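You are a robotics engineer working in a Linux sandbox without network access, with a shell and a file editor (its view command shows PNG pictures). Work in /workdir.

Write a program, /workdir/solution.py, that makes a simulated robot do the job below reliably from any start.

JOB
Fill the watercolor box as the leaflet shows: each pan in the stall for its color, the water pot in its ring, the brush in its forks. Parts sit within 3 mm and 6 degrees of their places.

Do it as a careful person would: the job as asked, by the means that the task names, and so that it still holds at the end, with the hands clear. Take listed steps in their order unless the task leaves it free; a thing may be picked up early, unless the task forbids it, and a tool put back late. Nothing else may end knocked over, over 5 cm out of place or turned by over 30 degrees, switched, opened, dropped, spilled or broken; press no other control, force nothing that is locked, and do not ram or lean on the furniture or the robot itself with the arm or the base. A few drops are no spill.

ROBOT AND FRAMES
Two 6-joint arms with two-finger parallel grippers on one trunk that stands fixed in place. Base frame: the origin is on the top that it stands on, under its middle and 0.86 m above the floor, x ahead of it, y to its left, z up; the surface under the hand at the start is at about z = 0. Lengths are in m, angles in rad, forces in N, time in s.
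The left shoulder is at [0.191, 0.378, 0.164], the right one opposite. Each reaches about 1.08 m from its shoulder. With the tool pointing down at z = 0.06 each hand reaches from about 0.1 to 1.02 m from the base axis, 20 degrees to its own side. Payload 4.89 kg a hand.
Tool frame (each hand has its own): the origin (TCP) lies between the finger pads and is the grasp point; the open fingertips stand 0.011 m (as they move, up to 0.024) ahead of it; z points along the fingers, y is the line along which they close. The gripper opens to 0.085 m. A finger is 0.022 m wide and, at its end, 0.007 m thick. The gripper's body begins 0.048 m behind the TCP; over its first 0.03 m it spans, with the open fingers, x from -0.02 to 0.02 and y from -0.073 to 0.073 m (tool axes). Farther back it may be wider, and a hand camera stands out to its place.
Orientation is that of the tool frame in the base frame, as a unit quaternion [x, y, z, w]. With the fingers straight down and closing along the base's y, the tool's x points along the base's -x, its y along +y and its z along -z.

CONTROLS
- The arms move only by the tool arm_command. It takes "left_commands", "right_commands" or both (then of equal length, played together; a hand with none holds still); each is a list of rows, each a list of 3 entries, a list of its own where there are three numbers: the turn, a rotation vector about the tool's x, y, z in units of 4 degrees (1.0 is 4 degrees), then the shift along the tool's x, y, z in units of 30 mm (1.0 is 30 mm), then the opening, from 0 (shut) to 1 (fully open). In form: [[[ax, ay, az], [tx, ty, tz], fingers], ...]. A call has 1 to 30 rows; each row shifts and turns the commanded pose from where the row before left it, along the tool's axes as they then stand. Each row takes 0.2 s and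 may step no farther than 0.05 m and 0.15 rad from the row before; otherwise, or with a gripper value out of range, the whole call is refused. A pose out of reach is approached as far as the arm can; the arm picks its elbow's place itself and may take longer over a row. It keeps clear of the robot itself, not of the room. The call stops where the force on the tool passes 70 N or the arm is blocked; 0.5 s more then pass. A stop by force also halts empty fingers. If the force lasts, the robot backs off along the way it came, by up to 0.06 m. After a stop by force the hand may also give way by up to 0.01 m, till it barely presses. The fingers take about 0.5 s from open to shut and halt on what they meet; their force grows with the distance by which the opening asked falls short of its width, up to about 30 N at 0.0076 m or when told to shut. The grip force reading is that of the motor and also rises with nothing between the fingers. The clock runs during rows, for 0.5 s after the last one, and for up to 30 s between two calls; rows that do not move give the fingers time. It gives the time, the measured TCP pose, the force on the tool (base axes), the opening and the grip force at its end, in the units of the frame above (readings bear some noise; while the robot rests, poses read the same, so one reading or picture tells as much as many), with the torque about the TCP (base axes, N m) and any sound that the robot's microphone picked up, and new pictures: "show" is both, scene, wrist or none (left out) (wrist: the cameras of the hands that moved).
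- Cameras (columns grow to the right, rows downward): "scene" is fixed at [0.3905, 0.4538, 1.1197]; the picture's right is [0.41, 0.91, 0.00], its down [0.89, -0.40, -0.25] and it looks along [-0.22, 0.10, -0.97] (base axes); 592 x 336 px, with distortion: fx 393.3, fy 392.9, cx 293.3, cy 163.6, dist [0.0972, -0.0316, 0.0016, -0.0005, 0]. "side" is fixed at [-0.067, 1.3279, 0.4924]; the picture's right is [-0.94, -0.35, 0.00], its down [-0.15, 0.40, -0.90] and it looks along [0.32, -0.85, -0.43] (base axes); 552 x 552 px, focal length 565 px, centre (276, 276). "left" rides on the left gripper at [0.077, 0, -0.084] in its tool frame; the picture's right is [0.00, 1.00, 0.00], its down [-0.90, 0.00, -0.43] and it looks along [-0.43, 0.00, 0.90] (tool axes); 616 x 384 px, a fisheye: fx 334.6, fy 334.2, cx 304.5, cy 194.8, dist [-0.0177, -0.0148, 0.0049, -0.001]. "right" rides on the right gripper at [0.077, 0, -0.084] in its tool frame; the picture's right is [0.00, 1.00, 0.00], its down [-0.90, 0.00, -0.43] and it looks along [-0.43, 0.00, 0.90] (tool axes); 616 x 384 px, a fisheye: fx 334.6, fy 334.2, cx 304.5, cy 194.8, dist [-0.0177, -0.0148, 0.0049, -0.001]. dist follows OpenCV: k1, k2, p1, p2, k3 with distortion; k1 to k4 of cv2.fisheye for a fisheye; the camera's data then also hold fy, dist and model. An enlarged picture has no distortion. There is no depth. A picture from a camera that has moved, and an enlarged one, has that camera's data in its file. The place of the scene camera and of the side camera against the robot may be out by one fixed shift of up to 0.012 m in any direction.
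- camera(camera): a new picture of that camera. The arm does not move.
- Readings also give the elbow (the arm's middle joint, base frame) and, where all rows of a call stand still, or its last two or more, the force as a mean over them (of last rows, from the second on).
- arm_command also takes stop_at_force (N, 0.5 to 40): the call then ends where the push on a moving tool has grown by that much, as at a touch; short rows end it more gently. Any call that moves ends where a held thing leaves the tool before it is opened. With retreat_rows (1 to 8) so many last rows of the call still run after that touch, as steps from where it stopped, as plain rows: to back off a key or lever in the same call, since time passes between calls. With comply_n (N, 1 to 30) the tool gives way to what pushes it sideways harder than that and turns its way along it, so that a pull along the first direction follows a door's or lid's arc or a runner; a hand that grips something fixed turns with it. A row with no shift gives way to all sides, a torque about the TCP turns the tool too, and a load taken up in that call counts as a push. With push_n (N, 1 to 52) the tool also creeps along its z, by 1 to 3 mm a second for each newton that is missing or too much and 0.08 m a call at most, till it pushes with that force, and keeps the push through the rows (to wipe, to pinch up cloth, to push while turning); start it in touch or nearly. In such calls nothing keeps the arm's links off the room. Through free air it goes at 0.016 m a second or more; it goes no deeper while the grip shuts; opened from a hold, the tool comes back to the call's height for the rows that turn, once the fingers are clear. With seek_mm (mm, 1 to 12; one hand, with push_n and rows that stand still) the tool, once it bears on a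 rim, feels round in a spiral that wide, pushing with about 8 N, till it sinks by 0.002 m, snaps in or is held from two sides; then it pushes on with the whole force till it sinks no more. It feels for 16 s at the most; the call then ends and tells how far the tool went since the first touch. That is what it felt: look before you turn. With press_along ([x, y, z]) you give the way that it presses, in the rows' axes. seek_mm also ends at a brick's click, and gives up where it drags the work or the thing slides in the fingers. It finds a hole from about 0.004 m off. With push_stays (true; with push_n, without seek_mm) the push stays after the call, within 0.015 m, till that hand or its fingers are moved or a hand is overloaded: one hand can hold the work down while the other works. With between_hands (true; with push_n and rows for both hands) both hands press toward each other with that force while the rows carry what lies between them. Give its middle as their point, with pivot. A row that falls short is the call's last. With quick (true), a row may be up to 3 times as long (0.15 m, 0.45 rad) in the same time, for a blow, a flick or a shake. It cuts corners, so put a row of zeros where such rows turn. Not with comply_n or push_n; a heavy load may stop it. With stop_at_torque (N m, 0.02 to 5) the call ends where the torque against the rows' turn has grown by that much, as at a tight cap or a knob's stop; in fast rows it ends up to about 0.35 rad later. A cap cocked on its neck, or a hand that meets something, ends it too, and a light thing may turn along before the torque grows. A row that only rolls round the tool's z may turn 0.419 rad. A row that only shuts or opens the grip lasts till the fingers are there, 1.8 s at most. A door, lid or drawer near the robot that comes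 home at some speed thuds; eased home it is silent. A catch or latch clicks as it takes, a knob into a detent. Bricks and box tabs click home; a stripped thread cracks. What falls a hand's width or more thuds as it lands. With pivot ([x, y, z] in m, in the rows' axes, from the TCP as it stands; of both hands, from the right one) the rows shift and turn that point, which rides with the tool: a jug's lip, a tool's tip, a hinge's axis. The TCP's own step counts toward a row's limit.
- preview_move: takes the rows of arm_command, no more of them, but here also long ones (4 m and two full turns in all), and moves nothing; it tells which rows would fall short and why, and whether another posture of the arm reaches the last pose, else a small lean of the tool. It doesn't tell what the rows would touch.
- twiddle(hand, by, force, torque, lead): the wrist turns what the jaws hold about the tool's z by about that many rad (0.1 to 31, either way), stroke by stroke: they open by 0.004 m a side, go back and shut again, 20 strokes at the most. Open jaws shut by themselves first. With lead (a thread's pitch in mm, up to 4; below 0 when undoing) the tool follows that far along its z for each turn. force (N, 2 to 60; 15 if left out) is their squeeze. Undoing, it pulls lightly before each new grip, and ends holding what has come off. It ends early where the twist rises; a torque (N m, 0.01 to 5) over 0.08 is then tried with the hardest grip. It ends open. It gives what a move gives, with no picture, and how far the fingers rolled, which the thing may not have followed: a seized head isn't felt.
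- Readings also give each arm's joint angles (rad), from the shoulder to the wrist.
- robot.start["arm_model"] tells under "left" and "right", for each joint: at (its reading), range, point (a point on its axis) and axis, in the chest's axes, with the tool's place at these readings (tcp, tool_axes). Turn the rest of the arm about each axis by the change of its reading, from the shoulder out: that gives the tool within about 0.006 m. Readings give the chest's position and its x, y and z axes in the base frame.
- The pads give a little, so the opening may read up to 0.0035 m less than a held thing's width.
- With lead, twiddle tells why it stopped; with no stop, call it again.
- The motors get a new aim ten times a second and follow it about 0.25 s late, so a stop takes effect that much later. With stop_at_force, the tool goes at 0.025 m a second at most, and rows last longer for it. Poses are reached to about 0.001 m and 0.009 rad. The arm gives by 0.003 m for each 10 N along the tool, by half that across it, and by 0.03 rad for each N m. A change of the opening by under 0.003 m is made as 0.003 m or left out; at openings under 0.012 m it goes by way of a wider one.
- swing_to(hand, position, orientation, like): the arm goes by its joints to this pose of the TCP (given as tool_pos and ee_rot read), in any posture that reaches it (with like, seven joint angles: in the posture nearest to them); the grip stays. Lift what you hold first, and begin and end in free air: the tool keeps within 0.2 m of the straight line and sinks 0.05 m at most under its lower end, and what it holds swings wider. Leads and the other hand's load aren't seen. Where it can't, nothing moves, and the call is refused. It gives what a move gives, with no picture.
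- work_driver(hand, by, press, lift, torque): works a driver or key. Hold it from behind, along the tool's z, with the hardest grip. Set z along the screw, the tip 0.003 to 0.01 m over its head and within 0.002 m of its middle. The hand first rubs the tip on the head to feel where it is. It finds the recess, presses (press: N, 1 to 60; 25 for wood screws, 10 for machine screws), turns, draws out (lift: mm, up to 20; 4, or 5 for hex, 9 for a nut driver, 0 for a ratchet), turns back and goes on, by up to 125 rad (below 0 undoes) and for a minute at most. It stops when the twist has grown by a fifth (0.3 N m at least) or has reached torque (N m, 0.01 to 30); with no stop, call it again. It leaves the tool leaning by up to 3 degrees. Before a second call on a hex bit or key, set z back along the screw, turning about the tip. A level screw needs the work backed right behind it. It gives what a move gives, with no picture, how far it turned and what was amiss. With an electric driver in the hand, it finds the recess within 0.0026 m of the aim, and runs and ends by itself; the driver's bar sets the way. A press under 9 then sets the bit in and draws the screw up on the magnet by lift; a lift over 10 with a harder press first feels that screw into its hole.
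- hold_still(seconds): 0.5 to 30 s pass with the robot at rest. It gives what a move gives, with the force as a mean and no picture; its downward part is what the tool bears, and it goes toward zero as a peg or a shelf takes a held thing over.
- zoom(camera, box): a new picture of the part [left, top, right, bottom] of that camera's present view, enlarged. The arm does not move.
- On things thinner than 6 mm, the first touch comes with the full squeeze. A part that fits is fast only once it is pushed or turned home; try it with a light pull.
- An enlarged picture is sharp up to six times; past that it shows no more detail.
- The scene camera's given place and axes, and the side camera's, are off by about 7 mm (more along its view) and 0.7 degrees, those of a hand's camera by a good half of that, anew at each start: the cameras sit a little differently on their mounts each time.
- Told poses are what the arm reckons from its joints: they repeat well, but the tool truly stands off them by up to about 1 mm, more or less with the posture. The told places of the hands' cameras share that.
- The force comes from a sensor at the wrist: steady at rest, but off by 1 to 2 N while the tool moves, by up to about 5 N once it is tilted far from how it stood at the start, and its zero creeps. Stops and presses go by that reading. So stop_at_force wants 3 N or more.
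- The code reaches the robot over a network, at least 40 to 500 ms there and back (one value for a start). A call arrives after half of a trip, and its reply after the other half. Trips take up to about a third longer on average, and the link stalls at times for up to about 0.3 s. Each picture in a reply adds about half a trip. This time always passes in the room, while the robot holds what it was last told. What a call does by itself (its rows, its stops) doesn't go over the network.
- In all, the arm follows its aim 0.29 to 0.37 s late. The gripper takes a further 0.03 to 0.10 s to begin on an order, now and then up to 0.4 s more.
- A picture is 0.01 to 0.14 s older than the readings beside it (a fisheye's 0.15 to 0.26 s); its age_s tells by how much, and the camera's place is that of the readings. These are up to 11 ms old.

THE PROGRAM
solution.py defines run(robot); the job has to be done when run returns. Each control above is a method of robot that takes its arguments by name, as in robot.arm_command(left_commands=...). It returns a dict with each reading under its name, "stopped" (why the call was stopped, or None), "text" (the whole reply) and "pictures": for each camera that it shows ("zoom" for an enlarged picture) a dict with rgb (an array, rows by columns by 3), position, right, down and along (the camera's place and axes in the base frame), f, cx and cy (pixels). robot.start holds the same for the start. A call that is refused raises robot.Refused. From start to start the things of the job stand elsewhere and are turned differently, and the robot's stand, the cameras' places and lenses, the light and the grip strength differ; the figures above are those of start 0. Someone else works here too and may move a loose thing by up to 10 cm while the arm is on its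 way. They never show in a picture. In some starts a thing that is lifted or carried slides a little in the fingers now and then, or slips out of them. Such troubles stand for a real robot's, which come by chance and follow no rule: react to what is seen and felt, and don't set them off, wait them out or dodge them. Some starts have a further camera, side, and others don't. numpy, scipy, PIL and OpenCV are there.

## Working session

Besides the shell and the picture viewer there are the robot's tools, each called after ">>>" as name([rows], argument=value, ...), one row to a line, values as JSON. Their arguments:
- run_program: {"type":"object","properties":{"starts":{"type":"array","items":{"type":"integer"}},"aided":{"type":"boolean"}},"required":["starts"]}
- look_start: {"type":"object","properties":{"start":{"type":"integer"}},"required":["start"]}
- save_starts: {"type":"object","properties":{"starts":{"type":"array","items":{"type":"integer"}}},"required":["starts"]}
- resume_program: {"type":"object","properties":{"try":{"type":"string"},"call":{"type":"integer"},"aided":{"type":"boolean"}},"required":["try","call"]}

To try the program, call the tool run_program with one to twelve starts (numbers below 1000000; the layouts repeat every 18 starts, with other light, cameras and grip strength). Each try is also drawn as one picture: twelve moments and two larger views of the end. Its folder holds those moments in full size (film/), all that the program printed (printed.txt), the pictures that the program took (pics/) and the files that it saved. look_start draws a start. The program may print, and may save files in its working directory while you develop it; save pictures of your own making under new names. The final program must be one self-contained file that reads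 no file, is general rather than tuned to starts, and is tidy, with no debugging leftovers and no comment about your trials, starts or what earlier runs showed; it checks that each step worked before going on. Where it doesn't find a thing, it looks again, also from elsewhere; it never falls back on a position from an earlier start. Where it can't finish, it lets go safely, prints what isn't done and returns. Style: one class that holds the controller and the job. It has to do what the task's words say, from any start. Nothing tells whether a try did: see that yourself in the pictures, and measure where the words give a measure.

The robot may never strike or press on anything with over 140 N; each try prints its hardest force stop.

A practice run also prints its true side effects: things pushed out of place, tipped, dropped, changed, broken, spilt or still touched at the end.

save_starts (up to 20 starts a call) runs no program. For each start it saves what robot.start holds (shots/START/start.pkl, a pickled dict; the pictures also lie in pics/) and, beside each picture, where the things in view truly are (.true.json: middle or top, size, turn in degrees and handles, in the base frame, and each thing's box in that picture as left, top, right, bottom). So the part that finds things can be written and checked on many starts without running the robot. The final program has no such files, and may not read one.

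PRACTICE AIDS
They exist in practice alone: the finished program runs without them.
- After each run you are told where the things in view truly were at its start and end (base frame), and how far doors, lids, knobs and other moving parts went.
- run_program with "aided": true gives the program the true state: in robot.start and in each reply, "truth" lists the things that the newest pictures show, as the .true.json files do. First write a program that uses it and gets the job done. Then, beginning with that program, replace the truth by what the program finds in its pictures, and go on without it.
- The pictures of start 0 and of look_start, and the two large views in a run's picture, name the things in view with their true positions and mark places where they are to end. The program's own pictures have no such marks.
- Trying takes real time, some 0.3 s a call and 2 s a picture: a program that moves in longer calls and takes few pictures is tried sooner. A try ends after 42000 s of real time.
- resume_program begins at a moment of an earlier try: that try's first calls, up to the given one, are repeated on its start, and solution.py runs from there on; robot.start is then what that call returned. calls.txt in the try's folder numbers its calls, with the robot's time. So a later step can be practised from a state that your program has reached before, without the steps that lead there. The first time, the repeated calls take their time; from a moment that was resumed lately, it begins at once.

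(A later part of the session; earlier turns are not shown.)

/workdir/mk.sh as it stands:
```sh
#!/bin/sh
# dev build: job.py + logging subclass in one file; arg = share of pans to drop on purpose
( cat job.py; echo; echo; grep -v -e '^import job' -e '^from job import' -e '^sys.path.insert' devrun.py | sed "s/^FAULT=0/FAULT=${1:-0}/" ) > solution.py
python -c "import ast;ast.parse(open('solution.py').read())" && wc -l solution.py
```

```bash
cd /workdir && sed -n 420,800p job.py
```

```text
            distance, angle = apart(leg[-1], self.tool(hand))
            if self.state["stopped"] or distance > 5 * MM or angle > 0.025:
                return False
        return True

    def go(self, goal):
        route = self.route(goal)
        if route is None or not self.move(route):
            raise RuntimeError("the hand can't get there")

    def grip(self, width):
        self.width = width
        self.command([np.eye(4)] * 3)

    # ------------------------------------------------------------------ pictures

    def view(self, picture):
        """What the fits need of an enlarged picture."""
        rgb = cv2.GaussianBlur(picture["rgb"].astype(np.float32), (0, 0), 1.0)
        axes = np.c_[picture["right"], picture["down"], picture["along"]]
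        return SimpleNamespace(
            rgb=rgb, labels=None, focal=picture["f"],
            camera=pose(picture["position"], Rotation.from_matrix(axes).as_matrix()),
            centre=np.array([picture["cx"], picture["cy"]]),
            blocks=self.tool() @ self.hand(self.state["left_opening"])[:7])

    def look(self, points):
        """An enlarged picture of the hand camera that just holds these points."""
        lens = self.lens
        x, y, z = apply(np.linalg.inv(self.tool() @ CAMERA @ self.camera_fix), points).T
        angle = np.minimum(np.arctan2(np.hypot(x, y), z), 0.8)
        radius = angle * np.polyval([*lens["dist"][::-1], 1], angle ** 2)
        pixels = unit(np.c_[x, y]) * radius[:, None] * lens["f"] + (lens["cx"], lens["cy"])
        size = np.array(lens["rgb"].shape[1::-1])
        window = np.r_[np.clip(pixels.min(0) - 4, 0, size - 40), np.clip(pixels.max(0) + 4, 40, size)]
        reply = self.robot.zoom(camera="left", box=window.astype(int).tolist())
        return self.view(reply["pictures"]["zoom"])

    def viewpoints(self, target, distance):
        """Tool poses from which the camera sees the target, and how poorly."""
        aim = pose(-CAMERA[:3, 3] - distance * (spin(y=-13) @ (0, 0, 1, 0))[:3])
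        tools = pose(target) @ np.array([pointing_down(yaw, lean) for yaw in range(0, 360, 20)
                                         for lean in (-20, -5, 10, 25, 40)]) @ aim
        eyes = (tools @ CAMERA)[:, :3, 3]
        sight = eyes[:, None] + np.linspace(0, 1, 12)[:, None] * (target - eyes)[:, None]
        unhidden = np.min([(off_segment(sight, start, end) - max(radius, 0.06)).min(1)
                           for start, end, radius in self.posture(tools).body], 0)
        usable = (self.leeway(tools) > 3 * MM) & (self.room(tools) > 0.99) & (unhidden > 0.02)
        sides = unit(eyes - target)
        poor = 3 * (1 - sides[:, 2]) + 10 * np.maximum(0, 0.4 * distance - unhidden)
        return tools[usable], sides[usable], poor[usable]

    def inspect(self, points, distance, count=2, lengthwise=np.zeros(3)):
        """Views of the points from different sides; along a rod, sides don't count as different."""
        tools, sides, poor = map(np.concatenate, zip(*(
            self.viewpoints(points.mean(0), distance + more) for more in (0, 0.06))))
        poor += 10 * np.linalg.norm((tools @ CAMERA)[:, :3, 3] - points.mean(0), axis=1)
        sides = unit(sides - np.outer(sides @ lengthwise, lengthwise))
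        views = []
        while len(views) < count and np.isfinite(poor).any():
            index = np.argmin(poor + self.travel(tools))
            route, poor[index] = self.route(tools[index]), np.inf
            if route is not None:
                self.move(route)
                views.append(self.look(points))
                poor += 10 * (sides @ sides[index] > 0.88) * (len(views) == 1)
                poor += 2 * (sides @ sides[index] > 0.95) + 2 * (tools[:, :3, 1] @ tools[index, :3, 1] > 0.6) * (count > 2)
        return views

    def eye(self, view):
        return (view.camera @ self.camera_fix)[:3, 3]

    def project(self, view, points):
        local = apply(np.linalg.inv(view.camera @ self.camera_fix), points)
        return local[..., :2] / np.maximum(local[..., 2:], 0.01) * view.focal + view.centre

    def on_level(self, view, pixels, height):
        """The points at this height that the pixels show."""
        camera = view.camera @ self.camera_fix
        rays = np.c_[(pixels - view.centre) / view.focal, np.ones(len(pixels))] @ camera[:3, :3].T
        return camera[:3, 3] + rays * (height - camera[2, 3]) / np.minimum(rays[:, 2:], -0.05)

    @staticmethod
    def sample(image, pixels):
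        values = cv2.remap(image, pixels.astype(np.float32), None, cv2.INTER_LINEAR,
                           borderMode=cv2.BORDER_REPLICATE)
        return values.reshape(*pixels.shape[:2], -1)

    @staticmethod
    def inside(view, pixels, margin=6):
        return ((pixels > margin) & (pixels < np.subtract(view.rgb.shape[1::-1], margin))).all(-1)

    @staticmethod
    def chroma(rgb):
        levels = np.log(rgb + 8)
        return levels[..., ::2] - levels[..., 1:2]

    def classify(self, rgb, ignored=()):
        """For each pixel, the number of the known color nearest to it."""
        names = list(TINTS)
        chroma, level = self.chroma(rgb), rgb.mean(-1) / self.white
        headroom = np.log(263 / (rgb[..., 1:2] + 8))
        labels = np.argmin([((chroma - np.minimum(np.float32(self.cast + tint), headroom)) ** 2).sum(-1)
                            + 9 * (name in ignored) for name, tint in TINTS.items()], 0).astype(np.uint8)
        labels[(labels == names.index("grey")) & (level < 0.42)] = names.index("black")
        labels[(labels == names.index("brown")) & (level > 0.68)] = names.index("orange")
        return labels

    @staticmethod
    def among(labels, *tints):
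        return np.array([name in tints for name in TINTS])[labels]

    # ------------------------------------------------------------------ fitting outlines

    def silhouette(self, view, where, points):
        """The outline of a convex solid, anticlockwise as the camera sees it."""
        pixels = self.project(view, apply(where, points)).astype(np.float32)
        return points[cv2.convexHull(pixels, clockwise=True, returnPoints=False)[:, 0]]

    def trace(self, view, where, loop, cue, blocks=(), ends=None):
        """Points along a loop that the view shows, with the picture's normals out of the loop."""
        ways = (np.roll(loop, -1, 0) if ends is None else ends) - loop
        spans = self.project(view, apply(where, loop + ways)) - self.project(view, apply(where, loop))
        lengths = np.linalg.norm(spans, axis=1) + 1e-9
        along = np.arange(0.5, 60) / 60 * lengths.sum()
        index = np.searchsorted(lengths.cumsum(), along)
        share = 1 - (lengths.cumsum()[index] - along) / lengths[index]
        points = loop[index] + share[:, None] * ways[index]
        placed = apply(where, points)
        seen = (self.inside(view, self.project(view, placed))
                & ~hidden(self.eye(view), placed, np.array([*view.blocks, *blocks])))
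        normals = unit(spans[index][:, ::-1] * (-1, 1))
        return points[seen], normals[seen], cue

    def box_outline(self, view, where, rough=False):
        eye = apply(np.linalg.inv(where), self.eye(view)[None])[0]
        ends = np.roll(RIM, -1, 0)
        tops = RIM_HEIGHT * UP * (np.cross(ends - RIM, eye - RIM)[:, 2:] < 0)
        blocks = [part.pose @ part.kind.body for part in self.parts if part.pose is not None]
        loops = [(RIM + tops, ends + tops), (LID, None)] + [(well[::-1], None) for well in WELLS]
        return [self.trace(view, where, loop, self.brightness, blocks, ends) for loop, ends in loops]

    @staticmethod
    def brightness(rgb):
        return rgb.mean(-1, keepdims=True)

    @staticmethod
    def darkness(rgb):
        return -12 * np.log(rgb.mean(-1, keepdims=True) + 8)

    @staticmethod
    def likeness(*colors):
        """A cue that is 0 on these colors, shaded or not, and falls with any other."""
        def cue(rgb):
            shades = [np.clip(rgb @ color / (color @ color), 0, 1.4)[..., None] * color for color in colors]
            return -np.linalg.norm(rgb - shades, axis=-1, keepdims=True).min(0)
        return cue

    def lit(self, tint, level):
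        """A known color as it shows in this light."""
        color = np.exp(np.insert(TINTS[tint] + self.cast, 1, 0))
        return color * (level + 8) / color.max() - 8

    def shell_cue(self, rgb):
        """Two cues that fall from a white shell to any color, or to another shade of white."""
        return self.likeness(self.lit("grey", 255))(rgb) + self.brightness(rgb) * (0.5, -0.5)

    def colors_on(self, view, where, points):
        """The colors that a view shows on a solid, and the known color nearest to each."""
        low, high = points.min(0), points.max(0)
        grid = np.array(list(itertools.product(np.linspace(0.1, 0.9, 7), repeat=3)))
        pixels = self.project(view, apply(where, low + grid * (high - low)))
        columns, rows = pixels[self.inside(view, pixels)].astype(int).T
        return view.rgb[rows, columns], self.classify(view.rgb[rows, columns], ("wood", "oak"))

    def paint_cue(self, view, where, points, tint):
        """The likeness to the color that a painted solid has in this view."""
        colors, labels = self.colors_on(view, where, points)
        painted = self.among(labels, tint)
        if painted.sum() < 8:
            return lambda rgb: 0 * rgb[..., :1]
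        if tint == "black":
            return self.darkness
        color = np.median(colors[painted], 0)
        shaded = self.lit(tint, color.max())
        return self.likeness(color, (color + shaded) / 2, shaded)

    def part_outline(self, part, view, where, rough=False):
        blocks = [*self.box @ FIXTURES[2:]] + [other.pose @ other.kind.body for other in self.parts
                                               if other is not part and other.pose is not None]
        eye = apply(np.linalg.inv(where), self.eye(view)[None])[0]

        def region(*tints):
            return lambda rgb: 50.0 * self.among(self.classify(rgb), *tints)[..., None]

        def solid(points, cue, *own):
            return self.trace(view, where, self.silhouette(view, where, points), cue,
                              blocks + [where @ piece for piece in own])

        if part.kind is PAN:
            shell, paint = block((-17.7, 17.7), (-11.7, 11.7), (-8, 4.1)), block((-18, 18), (-12, 12), (4.4, 8.5))
            if rough:
                return [solid(PAN.paint, self.darkness if part.tint == "black" else region(part.tint), shell),
                        solid(np.r_[PAN.paint, PAN.shell], region(part.tint, "grey", "black"))]
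            return [solid(PAN.paint, self.paint_cue(view, where, PAN.paint, part.tint), shell),
                    solid(PAN.shell, self.shell_cue, paint)]
        if part.kind is BRUSH:
            if rough:
                return [solid(BRUSH.handle, region(part.tint, "pink"))]
            return [solid(BRUSH.handle, self.paint_cue(view, where, BRUSH.handle, part.tint)),
                    solid(BRUSH.ferrule, None)]
        if eye[2] < 50 * MM:
            return [solid(POT.wall, None)]
        points, normals, cue = self.trace(view, where, POT.floor, self.brightness, blocks)
        mouth = points + (eye - points) * (17 * MM - points[:, 2:]) / (eye[2] - points[:, 2:])
        seen = np.linalg.norm(mouth[:, :2], axis=1) < 15.3 * MM
        wall, outward, _ = solid(POT.wall, None)
        low = wall[:, 2] < 10 * MM
        outline = [(points[seen], normals[seen], cue), (wall[low], outward[low], None)]
        # The rim's three circles lie too close together to be told apart from afar.
        if rough:
            return outline + [solid(circle(17.8, 16.5), region("grey", "black")), solid(circle(16.8, 16.5), None)]
        return outline + [solid(rim, None) for rim in POT.rims]

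    def edges(self, view, where, outline, reach):
        """The picture's edges within reach of an outline: points, pixels, normals and offsets."""
        scale = view.focal / np.linalg.norm(self.eye(view) - where[:3, 3])
        span = max(reach * scale, 2.0)
        steps = np.arange(-int(span) - 2, int(span) + 3)
        found, tried = [np.zeros((0, 8))], 0
        for points, normals, cue in outline:
            if not len(points):
                continue
            pixels = self.project(view, apply(where, points))
            lines = pixels[:, None] + steps[:, None] * normals[:, None]
            sideways = normals[:, None, ::-1] * (1, -1)
            rgb = np.mean([self.sample(view.rgb, lines + k * sideways) for k in (-2, 0, 2)], 0)
            values = gaussian_filter1d(cue(rgb) if cue else rgb, span / 6, axis=1, mode="nearest")
            slope = (values[:, :-2] - values[:, 2:]) / 2
            slope = slope.max(2) if cue else np.sqrt((slope ** 2).mean(2))
            peaks = (slope[:, 1:-1] >= slope[:, :-2]) & (slope[:, 1:-1] >= slope[:, 2:])
            liking = peaks * np.maximum(slope[:, 1:-1], 0) * np.exp(-(steps[2:-2] / span) ** 2)
            pick, each = liking.argmax(1), np.arange(len(points))
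            before, peak, after = (slope[each, pick + k] for k in range(3))
            offsets = steps[2 + pick] + (after - before) / np.maximum(4 * peak - 2 * before - 2 * after, 1e-6)
            least = max(1.2 / np.hypot(1.5, span / 6), 0.05 * np.quantile(peak, 0.8))
            sound = peaks[each, pick] & (peak > least)
            found.append(np.c_[points, pixels + offsets[:, None] * normals, normals, offsets][sound])
            tried += len(points)
        points, pixels, normals, offsets = np.split(np.concatenate(found), (3, 5, 7), 1)
        return SimpleNamespace(view=view, points=points, pixels=pixels, normals=normals, tried=tried,
                               scale=scale, hits=(np.abs(offsets) < max(1, 0.4 * MM * scale)).sum())

    def fit(self, guess, outline, views, reaches, spread, start=None):
        """The pose at which an outline best meets the views' edges, and the share that it meets.

        The edges are sought within each of the reaches (mm) in turn. spread is how far the guess
        may be out along and about its own axes.
        """
        def marks_near(where, reach):
            return [self.edges(view, where, outline(view, where, reach > 1.2), reach * MM) for view in views]

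        def misses(marks, step):
            where = guess @ nudge(step)
            return np.concatenate([
                ((self.project(m.view, apply(where, m.points)) - m.pixels) * m.normals).sum(1)
                / np.hypot(0.4, 0.08 * MM * m.scale) for m in marks])

        step, spread = np.zeros(6) if start is None else offset(guess, start), np.array(spread)
        for reach in reaches:
            marks, leeway = marks_near(guess @ nudge(step), reach), 1 + 2 * reach
            for _ in range(3):
                miss = misses(marks, step)
                slopes = np.stack([misses(marks, step + 1e-6 * axis) - miss for axis in np.eye(6)]) / 1e-6
                weighted = slopes / (leeway ** 2 + miss ** 2) / 4
                step = step - np.linalg.solve(weighted @ slopes.T + np.diag(spread ** -2),
                                              weighted @ miss + step / spread ** 2)
        marks = marks_near(guess @ nudge(step), 0.6)
        return guess @ nudge(step), sum(m.hits for m in marks) / max(sum(m.tried for m in marks), 45 * len(views))

    def fit_part(self, part, guess, views, reaches=REACHES,
                 spread=(0.003, 0.003, 0.003, 0.2, 0.2, 0.2)):
        outline = functools.partial(self.part_outline, part)
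        found = self.fit(guess, outline, views, reaches, spread)
        # The pot's three rim circles are easily taken for one another.
        shakes = np.random.default_rng(0).normal(0, np.minimum(spread, np.repeat([MM, 0.05], 3)), (20, 6))
        for shake in shakes:
            if part.kind is POT and 0.35 < found[1] < 0.88:
                found = best([found, self.fit(guess, outline, views, (1.1, 0.7, 0.5), spread, found[0] @ nudge(shake))])
        return found[0], found[1] * self.credit(part, found[0], views)

    def credit(self, part, where, views):
        """How far a fit is to be believed, its edges apart."""
        solids = [*self.box @ FIXTURES[:2]] + [other.pose @ other.kind.body for other in self.parts
                                               if other.done and other is not part]
        credit = 0.5 if clearance((where @ part.kind.body)[None, None], solids, MM)[0] < -7 else 1
        # With its top out of sight a part shows fewer edges, and these are met more easily.
        if where[2, 2] < part.kind.overturned:
            credit *= 0.75
        if part.kind is PAN:
            labels = np.concatenate([self.colors_on(view, where, PAN.paint)[1] for view in views])
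            paints = ~self.among(labels, *{"grey", "black"} - {part.tint})
            credit *= min(1, self.among(labels, part.tint).sum() / (0.45 * paints.sum() + 1))
        return credit

    # ------------------------------------------------------------------ finding things

    def spot_box(self, view):
        """The rough pose of the white box with its black rim in a view, and how well it matches."""
        cell, middle = 2 * MM, np.array([50 * MM, 0, 0])
        corner = self.on_level(view, np.divide([view.rgb.shape[1::-1]], 2), FLOOR_HEIGHT)[0] - (0.3, 0.3, 0)
        ground = corner + cell * np.dstack([*np.mgrid[:300, :300], np.zeros((300, 300))])
        pixels = self.project(view, ground)
        plan, seen = np.log(8 + self.sample(view.rgb, pixels)[..., 2]), self.inside(view, pixels)
        plan = np.where(seen, plan, np.median(plan[seen]))
        matches = []
        for yaw in range(0, 360, 3):
            pattern = np.full((181, 181), np.float32(-1))
            for shape, level in ((rectangle((-75, 175), (-125, 125)), 0.45),
                                 (rectangle((-63, 67), (-109, 109)), 0.0), (RIM, 0.9), (LID, 1.0)):
                cells = apply(spin(z=yaw), shape - middle)[:, 1::-1] / cell + 90
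                cv2.fillConvexPoly(pattern, np.int32(16 * cells), level, shift=4)
            pattern = np.where(pattern < 0, 0, pattern - pattern[pattern >= 0].mean())
            _, match, _, (column, row) = cv2.minMaxLoc(cv2.matchTemplate(plan, pattern, cv2.TM_CCORR))
            matches.append((pose(ground[row + 90, column + 90]) @ spin(z=yaw) @ pose(-middle), match))
        first = np.argmax([match for _, match in matches])
        quarters = [best([matches[(first + quarter + k) % 120] for k in range(-2, 3)])[0]
                    for quarter in range(0, 120, 30)]
        return best(self.fit(guess, self.box_outline, [view], (6, 4, 2, 1, 0.5),
                             (0.01, 0.01, 0.01, 0.01, 0.01, 0.05)) for guess in quarters)

    def calibrate(self, sightings):
        """Sets the box's pose and the camera's place on the hand so that the sightings agree."""
        corners = np.r_[RIM, LID[[0, 3]]]
        seen = [self.project(view, apply(where, corners)) for view, where in sightings]

        def misses(step):
            self.camera_fix = nudge(step[6:])
            angles = [(self.project(view, apply(self.box @ nudge(step), corners)) - pixels) / view.focal
                      for (view, _), pixels in zip(sightings, seen)]
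            return np.r_[np.ravel(angles) / 0.002, step / np.repeat([0.02, 0.001, 0.05, 0.004, 0.008], [3, 2, 1, 3, 3])]

        solution = least_squares(misses, np.zeros(12), loss="soft_l1", x_scale=MM).x
        self.camera_fix = nudge(solution[6:])
        self.shift_box(self.box @ nudge(solution))

    def guesses(self, part, view):
        """For each patch of the part's color and size in a view, the poses that it may have."""
        if view.labels is None:
            view.labels = self.classify(view.rgb)
        kind = part.kind
        mask = self.among(view.labels, part.tint, *["black"] * (kind is POT))
        scale = view.focal / self.eye(view)[2]
        disc = cv2.getStructuringElement(
            cv2.MORPH_ELLIPSE, [int((12 if kind is POT else 1.2) * MM * scale) | 1] * 2)
        masks = [mask, mask & (view.rgb.mean(2) < 0.3 * self.white)] if part.tint == "black" else [mask]
        patches = []
        for contour in itertools.chain(*(
                cv2.findContours(cv2.morphologyEx(mask.astype(np.uint8), cv2.MORPH_OPEN, disc),
                                 cv2.RETR_LIST, cv2.CHAIN_APPROX_SIMPLE)[0] for mask in masks)):
            hull = cv2.convexHull(contour)[:, 0]
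            flat = (self.on_level(view, hull, self.box[2, 3] + 0.01)[:, :2] / MM).astype(np.float32)
            area = cv2.contourArea(flat)
            if not (kind.area[0] < area < kind.area[1] and self.inside(view, hull, 2).all()):
                continue
            centre, (length, breadth), angle = cv2.minAreaRect(flat)
            centre = np.r_[MM * np.array(centre), self.box[2, 3] + 0.01]
            off_board = np.abs(apply(np.linalg.inv(self.box @ BOARD), centre[None])[0]) - 1
            if ((off_board * np.diag(BOARD)[:3])[:2].max() > 0.15
                    or hidden(self.eye(view), centre[None], view.blocks)[0]):
                continue
            over_things = hidden(self.eye(view), centre[None] - 0.01 * UP, self.obstacles(part)[0][2:])[0]
            for ground in (-4, 6, 16) if over_things else (-4,):
                poses = []
                for rest in kind.rests:
                    axes = spin(z=angle + 90 * (length < breadth)) @ rest
                    spot = apply(axes, kind.spot[None])[0]
                    height = self.box[2, 3] + MM * ground + spot[2] - apply(axes @ kind.body, CUBE)[:, 2].min()
                    poses.append(pose(self.on_level(view, self.project(view, centre[None]), height)[0] - spot) @ axes)
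                patches.append((area, poses))
        return [poses for _, poses in sorted(patches, key=lambda patch: -patch[0])[:8]]
```

```bash
cd /workdir && sed -n 800,1116p job.py; cat devrun.py; cat rp.py
```

```text
        return [poses for _, poses in sorted(patches, key=lambda patch: -patch[0])[:8]]

    def detect(self, part, views):
        """The pose of a part that best explains the views, and its score."""
        patches = [poses for view in views for poses in self.guesses(part, view)]
        fits = []
        for index in range(len(part.kind.rests)):
            for poses in patches:
                showing = [view for view in views
                           if self.inside(view, self.project(view, poses[index][None, :3, 3]))[0]]
                if showing:
                    where, score = self.fit_part(part, poses[index], showing)
                    fits.append((where, score * (1 if len(showing) > 1 else 0.7)))
            if best(fits)[1] > (0.8 if index > 3 else 0.92):
                break
        return best(fits)

    def find_box(self):
        """Looks for the box ahead of the arm, then from all sides to tune the camera."""
        sightings = []
        for bearing in (25, -10, 60, -45, 95, -80):
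            area = apply(pose((*self.base[:2], FLOOR_HEIGHT)) @ spin(z=bearing), rectangle((90, 390), (-160, 160)))
            for view in self.inspect(area, 0.4, 1):
                where, score = self.spot_box(view)
                sightings += [(view, where)] * int(score > 0.7)
            if sightings:
                break
        else:
            raise RuntimeError("the box isn't in sight")
        self.shift_box(levelled(sightings[0][1], FLOOR_HEIGHT))
        for view in self.inspect(apply(self.box, rectangle((-70, 165), (-115, 115))), 0.3, 7):
            where, score = self.spot_box(view)
            sightings += [(view, where)] * int(score > 0.7)
        self.calibrate(sightings)
        lid = apply(self.box, MM * np.array([[(x, y, 0) for x in (70, 80, 150) for y in range(-100, 101, 10)]]))
        whites = np.concatenate([self.sample(view.rgb, pixels)[self.inside(view, pixels)]
                                 for view, _ in sightings for pixels in [self.project(view, lid)]])
        self.white = np.median(whites.mean(1))
        self.cast = np.median(self.chroma(whites[whites.max(1) < max(240, np.quantile(whites.max(1), 0.1) + 1)]), 0)

    def surveys(self, *first):
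        """Wide views of these spots, then of the board and what lies round it."""
        for spot in [*first, *apply(self.box, SURVEYED)]:
            yield self.inspect(spot + rectangle((-160, 160), (-140, 140)), 0.38)

    def take_stock(self):
        """Finds roughly where the loose parts lie."""
        loose = [part for part in self.parts if not part.done]
        scores = {part.name: 0.45 for part in loose}
        for part in loose:
            part.pose = None
        for count, views in enumerate(self.surveys(), 1):
            for part in loose:
                if scores[part.name] < (0.8 if count <= 2 else 0.5):
                    part.pose, scores[part.name] = best([(part.pose, scores[part.name]), self.detect(part, views)])
            if count >= 2 and all(part.pose is not None for part in loose):
                return

    @staticmethod
    def surround(part, where, margin):
        """Points that a picture has to hold to show a part at this pose with a margin."""
        return (apply(where @ part.kind.body, CUBE)[:, None] + margin * CUBE * (1, 1, 0.2)).reshape(-1, 3)

    def level(self, part, sighting):
        """Refits a part that seems to lie flat on the table, the board or the box's floor."""
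        corners = apply(np.linalg.inv(self.box) @ part.pose @ part.kind.body, CUBE)
        low = np.sort(corners[:, 2])[:4]
        ground = min((-12 * MM, -4 * MM, 0), key=lambda height: abs(height - low.mean()))
        if np.ptp(low) < 4 * MM and abs(ground - low.mean()) < 2 * MM:
            upward = unit(part.pose[2, :3] * (np.abs(part.pose[2, :3]) > 0.9))
            flat = part.pose @ pose(axes=turn(np.cross(upward, part.pose[2, :3])))
            spread = np.r_[0.002 - 0.0018 * np.abs(upward), 0.003 + 0.1 * np.abs(upward)]
            where, score = self.fit_part(part, raised(flat, ground - low.mean()), sighting.views, (1, 0.5), spread)
            if score > sighting.score - 0.12:
                part.pose = where

    def measure(self, part, guess):
        """A part's pose as close views from two sides show it."""
        views = self.inspect(self.surround(part, guess, 20 * MM), 0.2, 2, guess[:3, 1] * (part.kind is BRUSH))
        where, score = best(self.fit_part(part, guess, views, reaches) for reaches in (REACHES, REACHES[3:]))
        if score < 0.8:
            where, score = best([(where, score), self.detect(part, views)])
        if part.kind is BRUSH:
            where = where @ spin(y=np.degrees(np.arctan2(where[2, 0], where[2, 2])))
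        return SimpleNamespace(pose=where, score=score, views=views)

    def locate(self, part):
        """Measures a part, searching for it if it isn't where it was; notes if it is in place."""
        last_seen = [] if part.pose is None else [part.pose]
        part.pose = None
        guesses = (self.detect(part, views) for views in self.surveys(*[where[:3, 3] for where in last_seen]))
        sightings = []
        for guess in itertools.chain(last_seen, (where for where, score in guesses if score > 0.35)):
            sightings.append(self.measure(part, guess))
            if sightings[-1].score > 0.78 - 0.04 * len(sightings):
                break
        sighting = max(sightings, key=lambda seen: seen.score, default=None)
        if sighting is None or sighting.score < 0.5:
            raise RuntimeError("it isn't in sight")
        part.pose, part.done = sighting.pose, self.seated(part, sighting.pose)
        self.level(part, sighting)

    def seated(self, part, where):
        """Whether a part at this pose is in its place, with no corner riding on anything."""
        error = np.linalg.inv(self.box @ part.seat) @ where
        rise = (apply(error @ part.kind.body, CUBE) - apply(part.kind.body, CUBE) @ np.diag(UP))[:, 2].max()
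        return (np.linalg.norm(error[:2, 3]) < 2.6 * MM and rise < 2.7 * MM
                and apart(part.kind.alike, error)[1].min() < np.radians(10))

    # ------------------------------------------------------------------ planning

    @staticmethod
    def hover(tools):
        """The poses from which the open fingers come straight down round a part."""
        jaws = tools[..., :3, 1]
        above = tools.copy()
        above[..., :3, 3] += HOVER * unit(UP - jaws * jaws[..., 2:])
        return above

    def strain(self, part, where, gap, wanted=True):
        """For each wanted grasp of a part at this pose: how risky it is, and the tool's pose.

        The fingers stand open by the gap on either side. What can't be done is infinitely risky.
        """
        grasps = part.kind.grasps
        tools = (where @ part.kind.alike)[:, None] @ grasps.tools
        risk = np.where(wanted & (tools[..., 2, 2] < -0.45) & (np.abs(tools[..., 2, 1]) < 0.6), 0.0, np.inf)
        left = np.isfinite(risk)
        leeway = self.leeway(tools[left])
        risk[left] += np.where(leeway > 0, 2 * np.maximum(0, 1 - leeway / 0.02) ** 2, np.inf)
        for width in np.unique(grasps.widths):
            hand = self.hand(width + 2 * gap)
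            for blocks in (hand[:2], hand[2:]):
                left = np.isfinite(risk) & (grasps.widths == width)
                share = clearance(tools[left][:, None] @ blocks, *self.obstacles(part))
                risk[left] += np.where(share > 0.1, 4 * (1 - share) ** 2, np.inf)
            left = np.isfinite(risk) & (grasps.widths == width)
            risk[left] += 3 * (1 - clearance(tools[left][:, None] @ hand, self.box @ SURROUNDINGS, 15 * MM))
        left = np.isfinite(risk)
        eyes = unit((tools[left] @ CAMERA)[:, :3, 3] - where[:3, 3])
        risk[left] += (np.where(self.leeway(self.hover(tools[left])) > 0, 0, np.inf) + 1.5 * (1 - eyes[:, 2])
                       + 1.5 * (1 + tools[left][:, 2, 2]) + 0.1 * self.travel(tools[left]))
        choice, each = risk.argmin(0), np.arange(len(grasps.tools))
        return risk[choice, each], tools[choice, each]

    def resting_places(self, part, rest):
        """Poses on free spots of the board where a part can be set down to be taken anew."""
        height = -4 * MM - apply(rest @ part.kind.body, CUBE)[:, 2].min()
        spots = self.box @ np.array([pose((MM * x, MM * side * y, height))
                                     for x in (50, 75, 100) for y in range(160, 250, 20) for side in (-1, 1)])
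        others = [other.pose @ other.kind.body for other in self.parts
                  if other is not part and other.pose is not None]
        free = clearance(spots[:, None] @ block((-9, 9), (-9, 9), (-9, 9)), [*others, *self.box @ FIXTURES[2:4]], 0.06)
        spot = spots[np.argmax(free - 0.5 * np.linalg.norm(spots[:, :3, 3] - part.pose[:3, 3], axis=1))]
        return [spot @ spin(z=yaw) @ rest for yaw in range(0, 360, 360 if part.kind is POT else 30)]

    def plans(self, part, picks, drop, rest):
        """Rated plans that take a part to its seat, or that first set it down in this way."""
        grasps = part.kind.grasps
        seat = raised(self.box @ part.seat, drop)
        to_seat = self.strain(part, seat, 1.7 * MM)

        def options(placing, extra, final):
            for gap, risk, tools in picks:
                total = grasps.poor + risk + placing[0] + extra + (gap < 5 * MM)
                index = total.argmin()
                yield SimpleNamespace(take=tools[index], put=placing[1][index], gap=gap,
                                      width=grasps.widths[index], final=final), -total[index]

        plans = list(options(to_seat, 0, True))
        if best(plans)[1] < -7 and np.isfinite(to_seat[0]).any():
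            for goal in self.resting_places(part, rest):
                onward = (grasps.poor + to_seat[0] + self.strain(part, goal, 6 * MM, np.isfinite(to_seat[0]))[0]).min()
                if np.isfinite(onward):
                    plans += options(self.strain(part, goal, 1.7 * MM, np.isfinite(picks[-1][1])), 1 + 0.7 * onward, False)
        return plans

    def plan(self, part):
        """The best grasp to bring a part to its seat, or else to a place where it lies better."""
        picks = [(gap, *self.strain(part, part.pose, gap)) for gap in (6 * MM, 2.5 * MM)]
        if np.isfinite(picks[-1][1]).any():
            for drop, rest in itertools.product((part.kind.drop, 8 * MM, 15 * MM), (spin(), spin(x=90))):
                plan, rating = best(self.plans(part, picks, drop, rest))
                if np.isfinite(rating):
                    return plan
        raise RuntimeError("there is no way to take it")

    # ------------------------------------------------------------------ the job

    def pick(self, part):
        """Takes a part and lifts it; returns the plan that it was taken by."""
        plan = self.plan(part)
        self.width = plan.width + 2 * plan.gap
        self.go(self.hover(plan.take))
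        found, score = self.fit_part(part, part.pose, [self.look(self.surround(part, part.pose, 10 * MM))], REACHES[2:],
                                     (0.0007, 0.0007, 0.0003, 0.02, 0.02, 0.02))
        if score < 0.45:
            raise RuntimeError("it isn't where it was")
        take = found @ np.linalg.inv(part.pose) @ plan.take
        plan.grasp = np.linalg.inv(part.pose) @ plan.take
        part.pose = found
        self.move([self.hover(take)])
        if not self.move([take], stride=0.004, stop_at_force=6) and apart(take, self.tool())[0] > 2 * MM:
            raise RuntimeError("the fingers met something on the way down")
        hold = np.linalg.inv(plan.grasp)
        hold[:3, 3] = (np.linalg.inv(self.tool()) @ part.pose)[:3, 3] * (1, 0, 1) + (0, self.off_centre, 0)
        self.held = SimpleNamespace(part=part, pose=hold, width=plan.width, origin=take)
        self.grip(max(0, plan.width - 8 * MM))
        self.move([self.hover(take)], stride=0.01)
        return plan

    def measure_hold(self, part):
        """Measures how the held part sits in the fingers, in which it may have slid or turned."""
        views, jaws = [self.look(self.surround(part, part.pose, 15 * MM))], np.abs(self.held.pose[1, :3])
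        firm, slid, turned = (
            self.fit_part(part, part.pose, views, reaches, np.r_[shift * (1 - jaws) + 0.0005 * jaws, 0.012 + twist * jaws])
            for reaches, shift, twist in ((REACHES[2:], 0.0012, 0.01), (REACHES, 0.003, 0.01), (REACHES, 0.004, 0.15)))
        found, score = best([firm, (slid[0], slid[1] - 0.03), (turned[0], turned[1] - 0.15)])
        if score > 0.4:
            self.held.pose = np.linalg.inv(self.tool()) @ found
            self.off_centre += 0.4 * (self.held.pose[1, 3] - self.off_centre)
        part.pose = self.tool() @ self.held.pose

    def track_box(self):
        """Follows small shifts of the box; tells whether it is still there."""
        box, score = self.fit(self.box, self.box_outline, [self.look(apply(self.box, RIM))], (2, 1, 0.5),
                              (0.0007, 0.0007, 0.0003, 0.002, 0.002, 0.004))
        if score > 0.5:
            self.shift_box(levelled(box, self.box[2, 3]))
        return score > 0.3

    def shift_box(self, box):
        for part in self.parts:
            if part.done:
                part.pose = box @ np.linalg.inv(self.box) @ part.pose
        self.box = box

    def place(self, part, plan):
        """Sets the held part down as planned and lets go."""
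        goal = np.linalg.inv(self.box) @ plan.put @ np.linalg.inv(plan.grasp)
        self.go(raised(plan.put, HOVER))
        self.measure_hold(part)
        if plan.final and not self.track_box():
            self.go(self.hover(self.held.origin))
            self.set_down(self.held.origin)
            self.find_box()
            raise RuntimeError("the box isn't where it was")
        self.set_down(self.box @ goal @ np.linalg.inv(self.held.pose))

    def set_down(self, put):
        """Lowers the load gently, to this pose of the tool or to a touch, and lets go."""
        self.move([raised(put, HOVER * 0.8), raised(put, 10 * MM)], stride=0.004, stop_at_force=4)
        self.move([put], stride=0.002, stop_at_force=4)
        self.let_go()

    def let_go(self):
        """Opens the fingers a little and lifts them clear."""
        self.held = None
        self.grip(self.state["left_opening"] + 3.4 * MM)
        self.move([self.hover(self.tool())], stride=0.008)

    def retreat(self):
        """After a mishap: sets down whatever is between the fingers and lifts them clear."""
        self.held = None
        self.grip(self.width)
        if self.state["left_opening"] > self.width + 2.5 * MM:
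            self.move([raised(self.tool(), 10 * MM - self.tool()[2, 3])], stride=0.004, stop_at_force=4)
            self.let_go()
        elif self.room(self.tool()[None])[0] < 1:
            self.move([self.hover(self.tool())], stride=0.008)

    def fill(self, part):
        """Brings a part to its seat, beginning anew after each mishap."""
        for _ in range(ATTEMPTS):
            try:
                self.locate(part)
                if part.done:
                    return
                self.place(part, self.pick(part))
            except RuntimeError as mishap:
                print(f"{part.name}: {mishap}")
                self.retreat()

    def review(self):
        """Looks over the filled box; a part that doesn't show in its seat is no longer done."""
        views = self.inspect(apply(self.box, RIM), 0.22)
        for part in self.parts:
            if part.done:
                where, score = self.fit_part(part, part.pose, views, REACHES[2:], (0.002,) * 3 + (0.05,) * 3)
                part.done = score > 0.6 and self.seated(part, where)

    def work(self):
        idle = self.tool("right")
        self.move([raised(idle, 0.06), pose(self.base * (1, -1, 1) + (0.32, 0.12, 0.18), idle[:3, :3])], "right")
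        self.find_box()
        self.take_stock()
        for last in (False, False, True):
            for part in self.parts:
                if not part.done:
                    self.fill(part)
            if not last:
                self.review()
            if all(part.done for part in self.parts):
                return

    def run(self):
        try:
            self.work()
        except (RuntimeError, self.robot.Refused) as trouble:
            print(f"Stopped: {trouble}")
            self.retreat()
        left = [part.name for part in self.parts if not part.done]
        print(f"Not in place: {', '.join(left)}." if left else "The box is filled.")


def run(robot):
    Job(robot).run()
"""dev wrapper: logs what Job does"""
import sys,pickle,time,traceback
sys.path.insert(0,'/workdir')
import job
from job import *
np.set_printoptions(precision=2,suppress=True,linewidth=200)
def d6(A,B):
    "B relative to A: shift in base axes (mm), turn in base axes (deg)"
    return np.r_[(B[:3,3]-A[:3,3])*1000,np.degrees(Rotation.from_matrix(B[:3,:3]@A[:3,:3].T).as_rotvec())].round(1)
def yl(T): return np.round([np.degrees(np.arctan2(-T[0,1],T[1,1])),np.degrees(np.arccos(-T[2,2]))*np.sign(T[2,0])])
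FAULT=0
class Proxy:
    def __init__(s,r): s.r=r; s.start=r.start; s.n=0; s.Refused=r.Refused
    def __getattr__(s,k):
        f=getattr(s.r,k)
        def g(*a,**kw):
            s.n+=1; return f(*a,**kw)
        return g
class Dev(Job):
    depth=0
    def __init__(s,robot):
        s.out=open('dev.txt','w'); s.log=[]; s.last=[]; s.drops={}; s.rng=np.random.default_rng(int(robot.start['pictures']['left']['rgb'].sum())); Job.__init__(s,Proxy(robot))
    def say(s,*a): print('[%d %.0fs]'%(s.robot.n,s.state['time_s']),*a,file=s.out,flush=True)
    def view(s,p):
        v=Job.view(s,p); v.n=s.robot.n; return v
    def rec(s,tag,part,views,guess,res):
        s.log.append(dict(tag=tag,n=s.robot.n,part=part and part.name,views=[{k:x for k,x in vars(v).items() if k not in('rgb','labels')} for v in views],guess=guess,res=res,box=s.box,fix=s.camera_fix,cast=s.cast,white=s.white,parts=[(p.pose,p.done) for p in s.parts]))
    def fit_part(s,part,guess,views,*a):
        r=Job.fit_part(s,part,guess,views,*a); s.last.append(r); s.lastv=views
        if not s.depth:
            s.say('  fit',sys._getframe(1).f_code.co_name,[v.n for v in views],'%.2f'%r[1],(r[0][:3,3]*1000).round(1),d6(guess,r[0])); s.rec(sys._getframe(1).f_code.co_name,part,views,guess,r)
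        return r
    def fit(s,guess,outline,views,*a):
        r=Job.fit(s,guess,outline,views,*a)
        if outline==s.box_outline and sys._getframe(1).f_code.co_name!='<genexpr>':
            s.say('  box',[v.n for v in views],'%.2f'%r[1],d6(guess,r[0])); s.rec('box',None,views,guess,r)
        return r
    def spot_box(s,v):
        r=Job.spot_box(s,v); s.say('spot',yl(s.tool()),'%.2f'%r[1],r[0][:3,3]*1000); s.rec('spot',None,[v],None,r); return r
    def find_box(s):
        Job.find_box(s); s.say('BOX',s.box[:3,3]*1000,d6(np.eye(4),s.box)[3:],'fix',d6(np.eye(4),s.camera_fix),s.cast)
    def detect(s,part,views):
        s.depth+=1; r=Job.detect(s,part,views); s.depth-=1
        s.rec('detect',part,views,None,r)
        if r[1]>.35: s.say('  detect',part.name,[v.n for v in views],'%.2f'%r[1],(r[0][:3,3]*1000).round(),'up %.2f'%r[0][2,2])
        return r
    def plan(s,part):
        p=Job.plan(s,part); s.say('PLAN',part.name,'direct' if p.final else 'STAGE',round(p.width*1000),p.gap*1000,yl(p.take),yl(p.put),(p.take[:3,3]*1000).round(),(p.put[:3,3]*1000).round()); return p
    def review(s):
        Job.review(s); s.say('REVIEW',[p.name for p in s.parts if not p.done])
    def retreat(s):
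        s.say('MISHAP',sys.exc_info()[1]); Job.retreat(s)
    def seated(s,part,T):
        r=Job.seated(s,part,T); o=d6(s.box@part.seat,T)
        if np.linalg.norm(o[:3])<30: s.say(('SEATED' if r else 'NOT-SEATED')+('-r' if sys._getframe(1).f_code.co_name=='review' else ''),part.name,o[:3],'up',np.degrees(T[2,:2]),'yaw',np.degrees(T[1,0]).round(1))
        return r
    def move(s,poses,hand='left',**kw):
        ok=None
        try: ok=Job.move(s,poses,hand,**kw); return ok
        finally:
            if not ok or 'stop_at_force' in kw: s.say('  move' if ok else '  MOVE-SHORT',sys._getframe(1).f_code.co_name,d6(poses[-1],s.tool(hand)),'F',s.state['left_force'],'open',s.state['left_opening'],s.state['stopped'] or '', '' if ok else (s.state['left_joint angles'], yl(poses[-1]), poses[-1][:3,3]*1000, [l for l in s.state['text'].split('\n') if ': [' not in l and not l.startswith(('time_s','left_op','left_gr','right_op','right_gr'))]))
    def measure(s,part,guess):
        s.depth+=1; r=Job.measure(s,part,guess); s.depth-=1
        s.say('  MEASURE',part.name,[v.n for v in r.views],'%.2f'%r.score,(r.pose[:3,3]*1000).round(1),'up %.2f'%r.pose[2,2]); s.rec('measure',part,r.views,guess,(r.pose,r.score)); return r
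    def measure_hold(s,part):
        g=part.pose; s.depth+=1; s.last=[]; Job.measure_hold(s,part); s.depth-=1; T=s.tool()[:3,:3].T; o=d6(g,part.pose)
        s.say('  HOLD',np.round([r[1] for r in s.last],2),np.r_[T@o[:3],T@o[3:]].round(1)); s.rec('measure_hold',part,s.lastv,g,(part.pose,max(r[1] for r in s.last)))
    def command(s,steps,hand='left',**o):
        if FAULT and s.held and not o and len(steps)>7 and sys._getframe(3).f_code.co_name=='go' and s.drops.get(s.held.part.name,0)<(3 if s.held.part.kind is POT else 1) and s.rng.random()<(1 if s.held.part.kind is not PAN else FAULT):
            s.drops[s.held.part.name]=s.drops.get(s.held.part.name,0)+1
            k=int(len(steps)*s.rng.uniform(.4,.9)); w=s.width/FULLY_OPEN
            rows=[[(Rotation.from_matrix(t[:3,:3]).as_rotvec()/np.radians(4)).tolist(),(t[:3,3]/.03).tolist(),w+.25*(i>=k)] for i,t in enumerate(steps[:k+3])]
            s.state=s.robot.arm_command(left_commands=rows+[[[0,0,0],[0,0,0],w+.25]]*2+[[[0,0,0],[0,0,0],w]]*3); s.say('INJECT',s.held.part.name,(s.tool()[:3,3]*1000).round()); steps=[np.eye(4)]
        Job.command(s,steps,hand,**o)
    def grip(s,w):
        Job.grip(s,w); s.say('  grip %.1f -> %.1f'%(w*1000,s.state['left_opening']*1000),s.state['left_grasp_force'],s.state['left_force'])
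def run(robot,only=None):
    J=Dev(robot); t=time.time()
    try: J.run()
    except Exception: traceback.print_exc(file=sys.stdout)
    pickle.dump(J.log,open('log.pkl','wb'))
    print('END',[p.name for p in J.parts if not p.done],'%.0fs real, %.0fs cpu'%(time.time()-t,time.process_time()))
"""replay tools: R=Run('013_start6'); J,part,views,e=R.get(n,tag)"""
from dev import *
import glob,json
from devrun import d6,yl
class Run:
    def __init__(s,name):
        s.d='/workdir/runs/'+name; s.name=name; s.log=pickle.load(open(s.d+'/log.pkl','rb'))
        z=[int(l.split()[0]) for l in open(s.d+'/calls.txt') if l.split()[-1]=='zoom']
        s.pic=dict(zip(z,sorted(glob.glob(s.d+'/pics/*zoom.png'))))
        s.J=Job(SimpleNamespace(start=start(0))); s.J.state=dict(s.J.state)
    def view(s,v):
        rgb=cv2.imread(s.pic[v['n']])[...,::-1].astype(np.float32)
        return SimpleNamespace(rgb=cv2.GaussianBlur(rgb,(0,0),1.0),labels=None,**v)
    def load(s,e):
        J=s.J; J.box,J.camera_fix,J.cast=e['box'],e['fix'],e['cast']; J.white=e.get('white') or {'0':166,'6':236,'9':205,'14':166,'17':199}[s.name.split('start')[1]]
        for p,(T,d) in zip(J.parts,e['parts']): p.pose,p.done=T,d
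        return J,next((p for p in J.parts if p.name==e['part']),None),[s.view(v) for v in e['views']],e
    def get(s,n,tag=None,part=None):
        return s.load(next(e for e in s.log if e['n']==n and tag in(None,e['tag']) and part in(None,e['part'])))
def over(J,p,v,T,size=400,pad=1.25):
    u=J.project(v,apply(T@p.kind.body,CUBE));c=(u.max(0)+u.min(0))/2;h=np.ptp(u,axis=0).max()/2*pad
    k=size/(2*h); M=np.array([[k,0,size/2-k*c[0]],[0,k,size/2-k*c[1]]])
    im=cv2.warpAffine(v.rgb,M,(size,size),flags=cv2.INTER_CUBIC); im=(255*(im.clip(0,255)/255)**.7).astype('uint8')
    o=J.part_outline(p,v,T); m=J.edges(v,T,o,.6*MM); f=lambda x:tuple(np.int32((x*k+M[:,2])*16))
    for pts,n,cue in o:
        for x in J.project(v,apply(T,pts)): cv2.circle(im,f(x),22,(255,0,255),-1,cv2.LINE_AA,4)
    for x in m.pixels: cv2.circle(im,f(x),16,(0,255,0),-1,cv2.LINE_AA,4)
    cv2.putText(im,'%d %.2f'%(v.n,m.hits/max(m.tried,1)),(4,16),0,.5,(255,255,0),1)
    return im
```

```bash
cd /workdir && python - <<'E'
s=open('devrun.py').read()
s=s.replace("            s.n+=1; return f(*a,**kw)","            s.n+=1\n            if s.n>CAP: raise ValueError('call cap')\n            return f(*a,**kw)")
s=s.replace("FAULT=0\n","FAULT=0\nCAP=800\n")
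s=s.replace("k=int(len(steps)*s.rng.uniform(.4,.9));","k=min(22,int(len(steps)*s.rng.uniform(.4,.9)));")
open('devrun.py','w').write(s)
E
./mk.sh; grep -n "^FAULT\|^CAP" solution.py
grep -h -B3 -A2 "MISHAP it isn't held" runs/015_*/dev.txt | cut -c1-170 | head -40
```

```text
1200 solution.py
1126:FAULT=0
1127:CAP=800
[221 530s]   move pick [-0.9  0.3 -0.1  0.3  0.3 -0.3] F [0.3, -0.8, -2.2] open 0.0479  
[222 531s]   grip 28.0 -> 36.0 28.5 [0.6, -0.4, -2.1]
[224 535s]   MOVE-SHORT go [  99.6 -212.2   -4.5   -0.6   -0.5  -73.9] F [0.6, -0.8, -1.0] open 0.0266 stopped in row 3 (left hand): the held thing left the tool; the com
[224 535s] MISHAP it isn't held as it should be
[225 536s]   grip 28.0 -> 26.6 0.1 [0.7, -1.1, -1.1]
[230 544s]   fit <genexpr> [228, 230] 0.02 [295.6 336.7  52.7] [-0.5 -0.3  0.4 -1.2  0.6  2. ]
--
[61 164s]   move pick [-0.  -0.3  0.2 -0.3  0.2 -0.3] F [0.9, 1.8, 0.5] open 0.036  
[62 166s]   grip 16.0 -> 24.0 33.1 [0.8, 1.7, 0.5]
[64 170s]   MOVE-SHORT go [24.2 76.7 -1.8  2.8 -4.4 50. ] F [-0.6, 0.1, -0.5] open 0.016 stopped in row 11 (left hand): the held thing left the tool; the commanded pose i
[64 170s] MISHAP it isn't held as it should be
[65 172s]   grip 16.0 -> 16.0 0.1 [-0.3, 0.2, -0.4]
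[70 178s]   fit <genexpr> [68, 70] 0.03 [288.1 650.6  52.9] [ 0.8 -0.7 -1.5  3.7 -1.2  1. ]
--
[74 187s]   move pick [ 0.7  0.8 -0.4 -0.1 -0.1  0.2] F [0.5, 1.7, 0.0] open 0.036  
[75 189s]   grip 16.0 -> 24.0 32.9 [0.7, 2.0, 0.5]
[77 195s]   MOVE-SHORT go [ 0.2 -0.5  0.1  0.   0.2  0.1] F [-1.6, -0.1, 0.1] open 0.016 stopped in row 20 (left hand): the held thing left the tool; the commanded pose i
[77 195s] MISHAP it isn't held as it should be
[78 197s]   grip 16.0 -> 16.0 0.0 [-1.6, -0.2, -0.2]
[83 203s]   fit <genexpr> [81, 83] 0.33 [261.6 571.7  51.5] [  0.4  -3.3  -5.  -36.5  -0.1   0.1]
--
[134 314s] PLAN black pan direct 24 6.0 [0.06 0.29 0.87 0.  ] [19. 25.] [ 0. 25.]
[136 319s]   fit pick [136] 0.85 [294.3 688.   16.3] [ 0.6  0.  -0.   0.1  0.  -0. ]
[138 324s]   move pick [-0.7 -0.3  0.5  0.1 -0.  -0. ] F [1.2, -0.1, 0.9] open 0.0359  
[139 326s] MISHAP it isn't held as it should be
[140 328s]   grip 16.0 -> 16.1 0.1 [1.3, 0.1, 0.7]
[145 335s]   fit <genexpr> [143, 145] 0.00 [293.5 687.9  16.8] [0. 0. 0. 0. 0. 0.]
--
[276 601s]   move pick [-0.3 -0.   0.3 -0.1 -0.2 -0.3] F [1.6, -0.4, 0.2] open 0.0481  
[277 603s]   grip 28.0 -> 35.9 31.3 [1.1, -0.7, 0.1]
[279 607s]   MOVE-SHORT go [ 115.3 -241.8   -3.7   -0.1    0.1  -45.8] F [1.3, -0.3, -0.8] open 0.0281 stopped in row 3 (left hand): the held thing left the tool; the com
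[279 607s] MISHAP it isn't held as it should be
[280 608s]   grip 28.0 -> 28.1 0.1 [1.1, -0.2, -0.9]
[285 615s]   fit <genexpr> [283, 285] 0.00 [307.2 363.8  53.5] [0. 0. 0. 0. 0. 0.]
```

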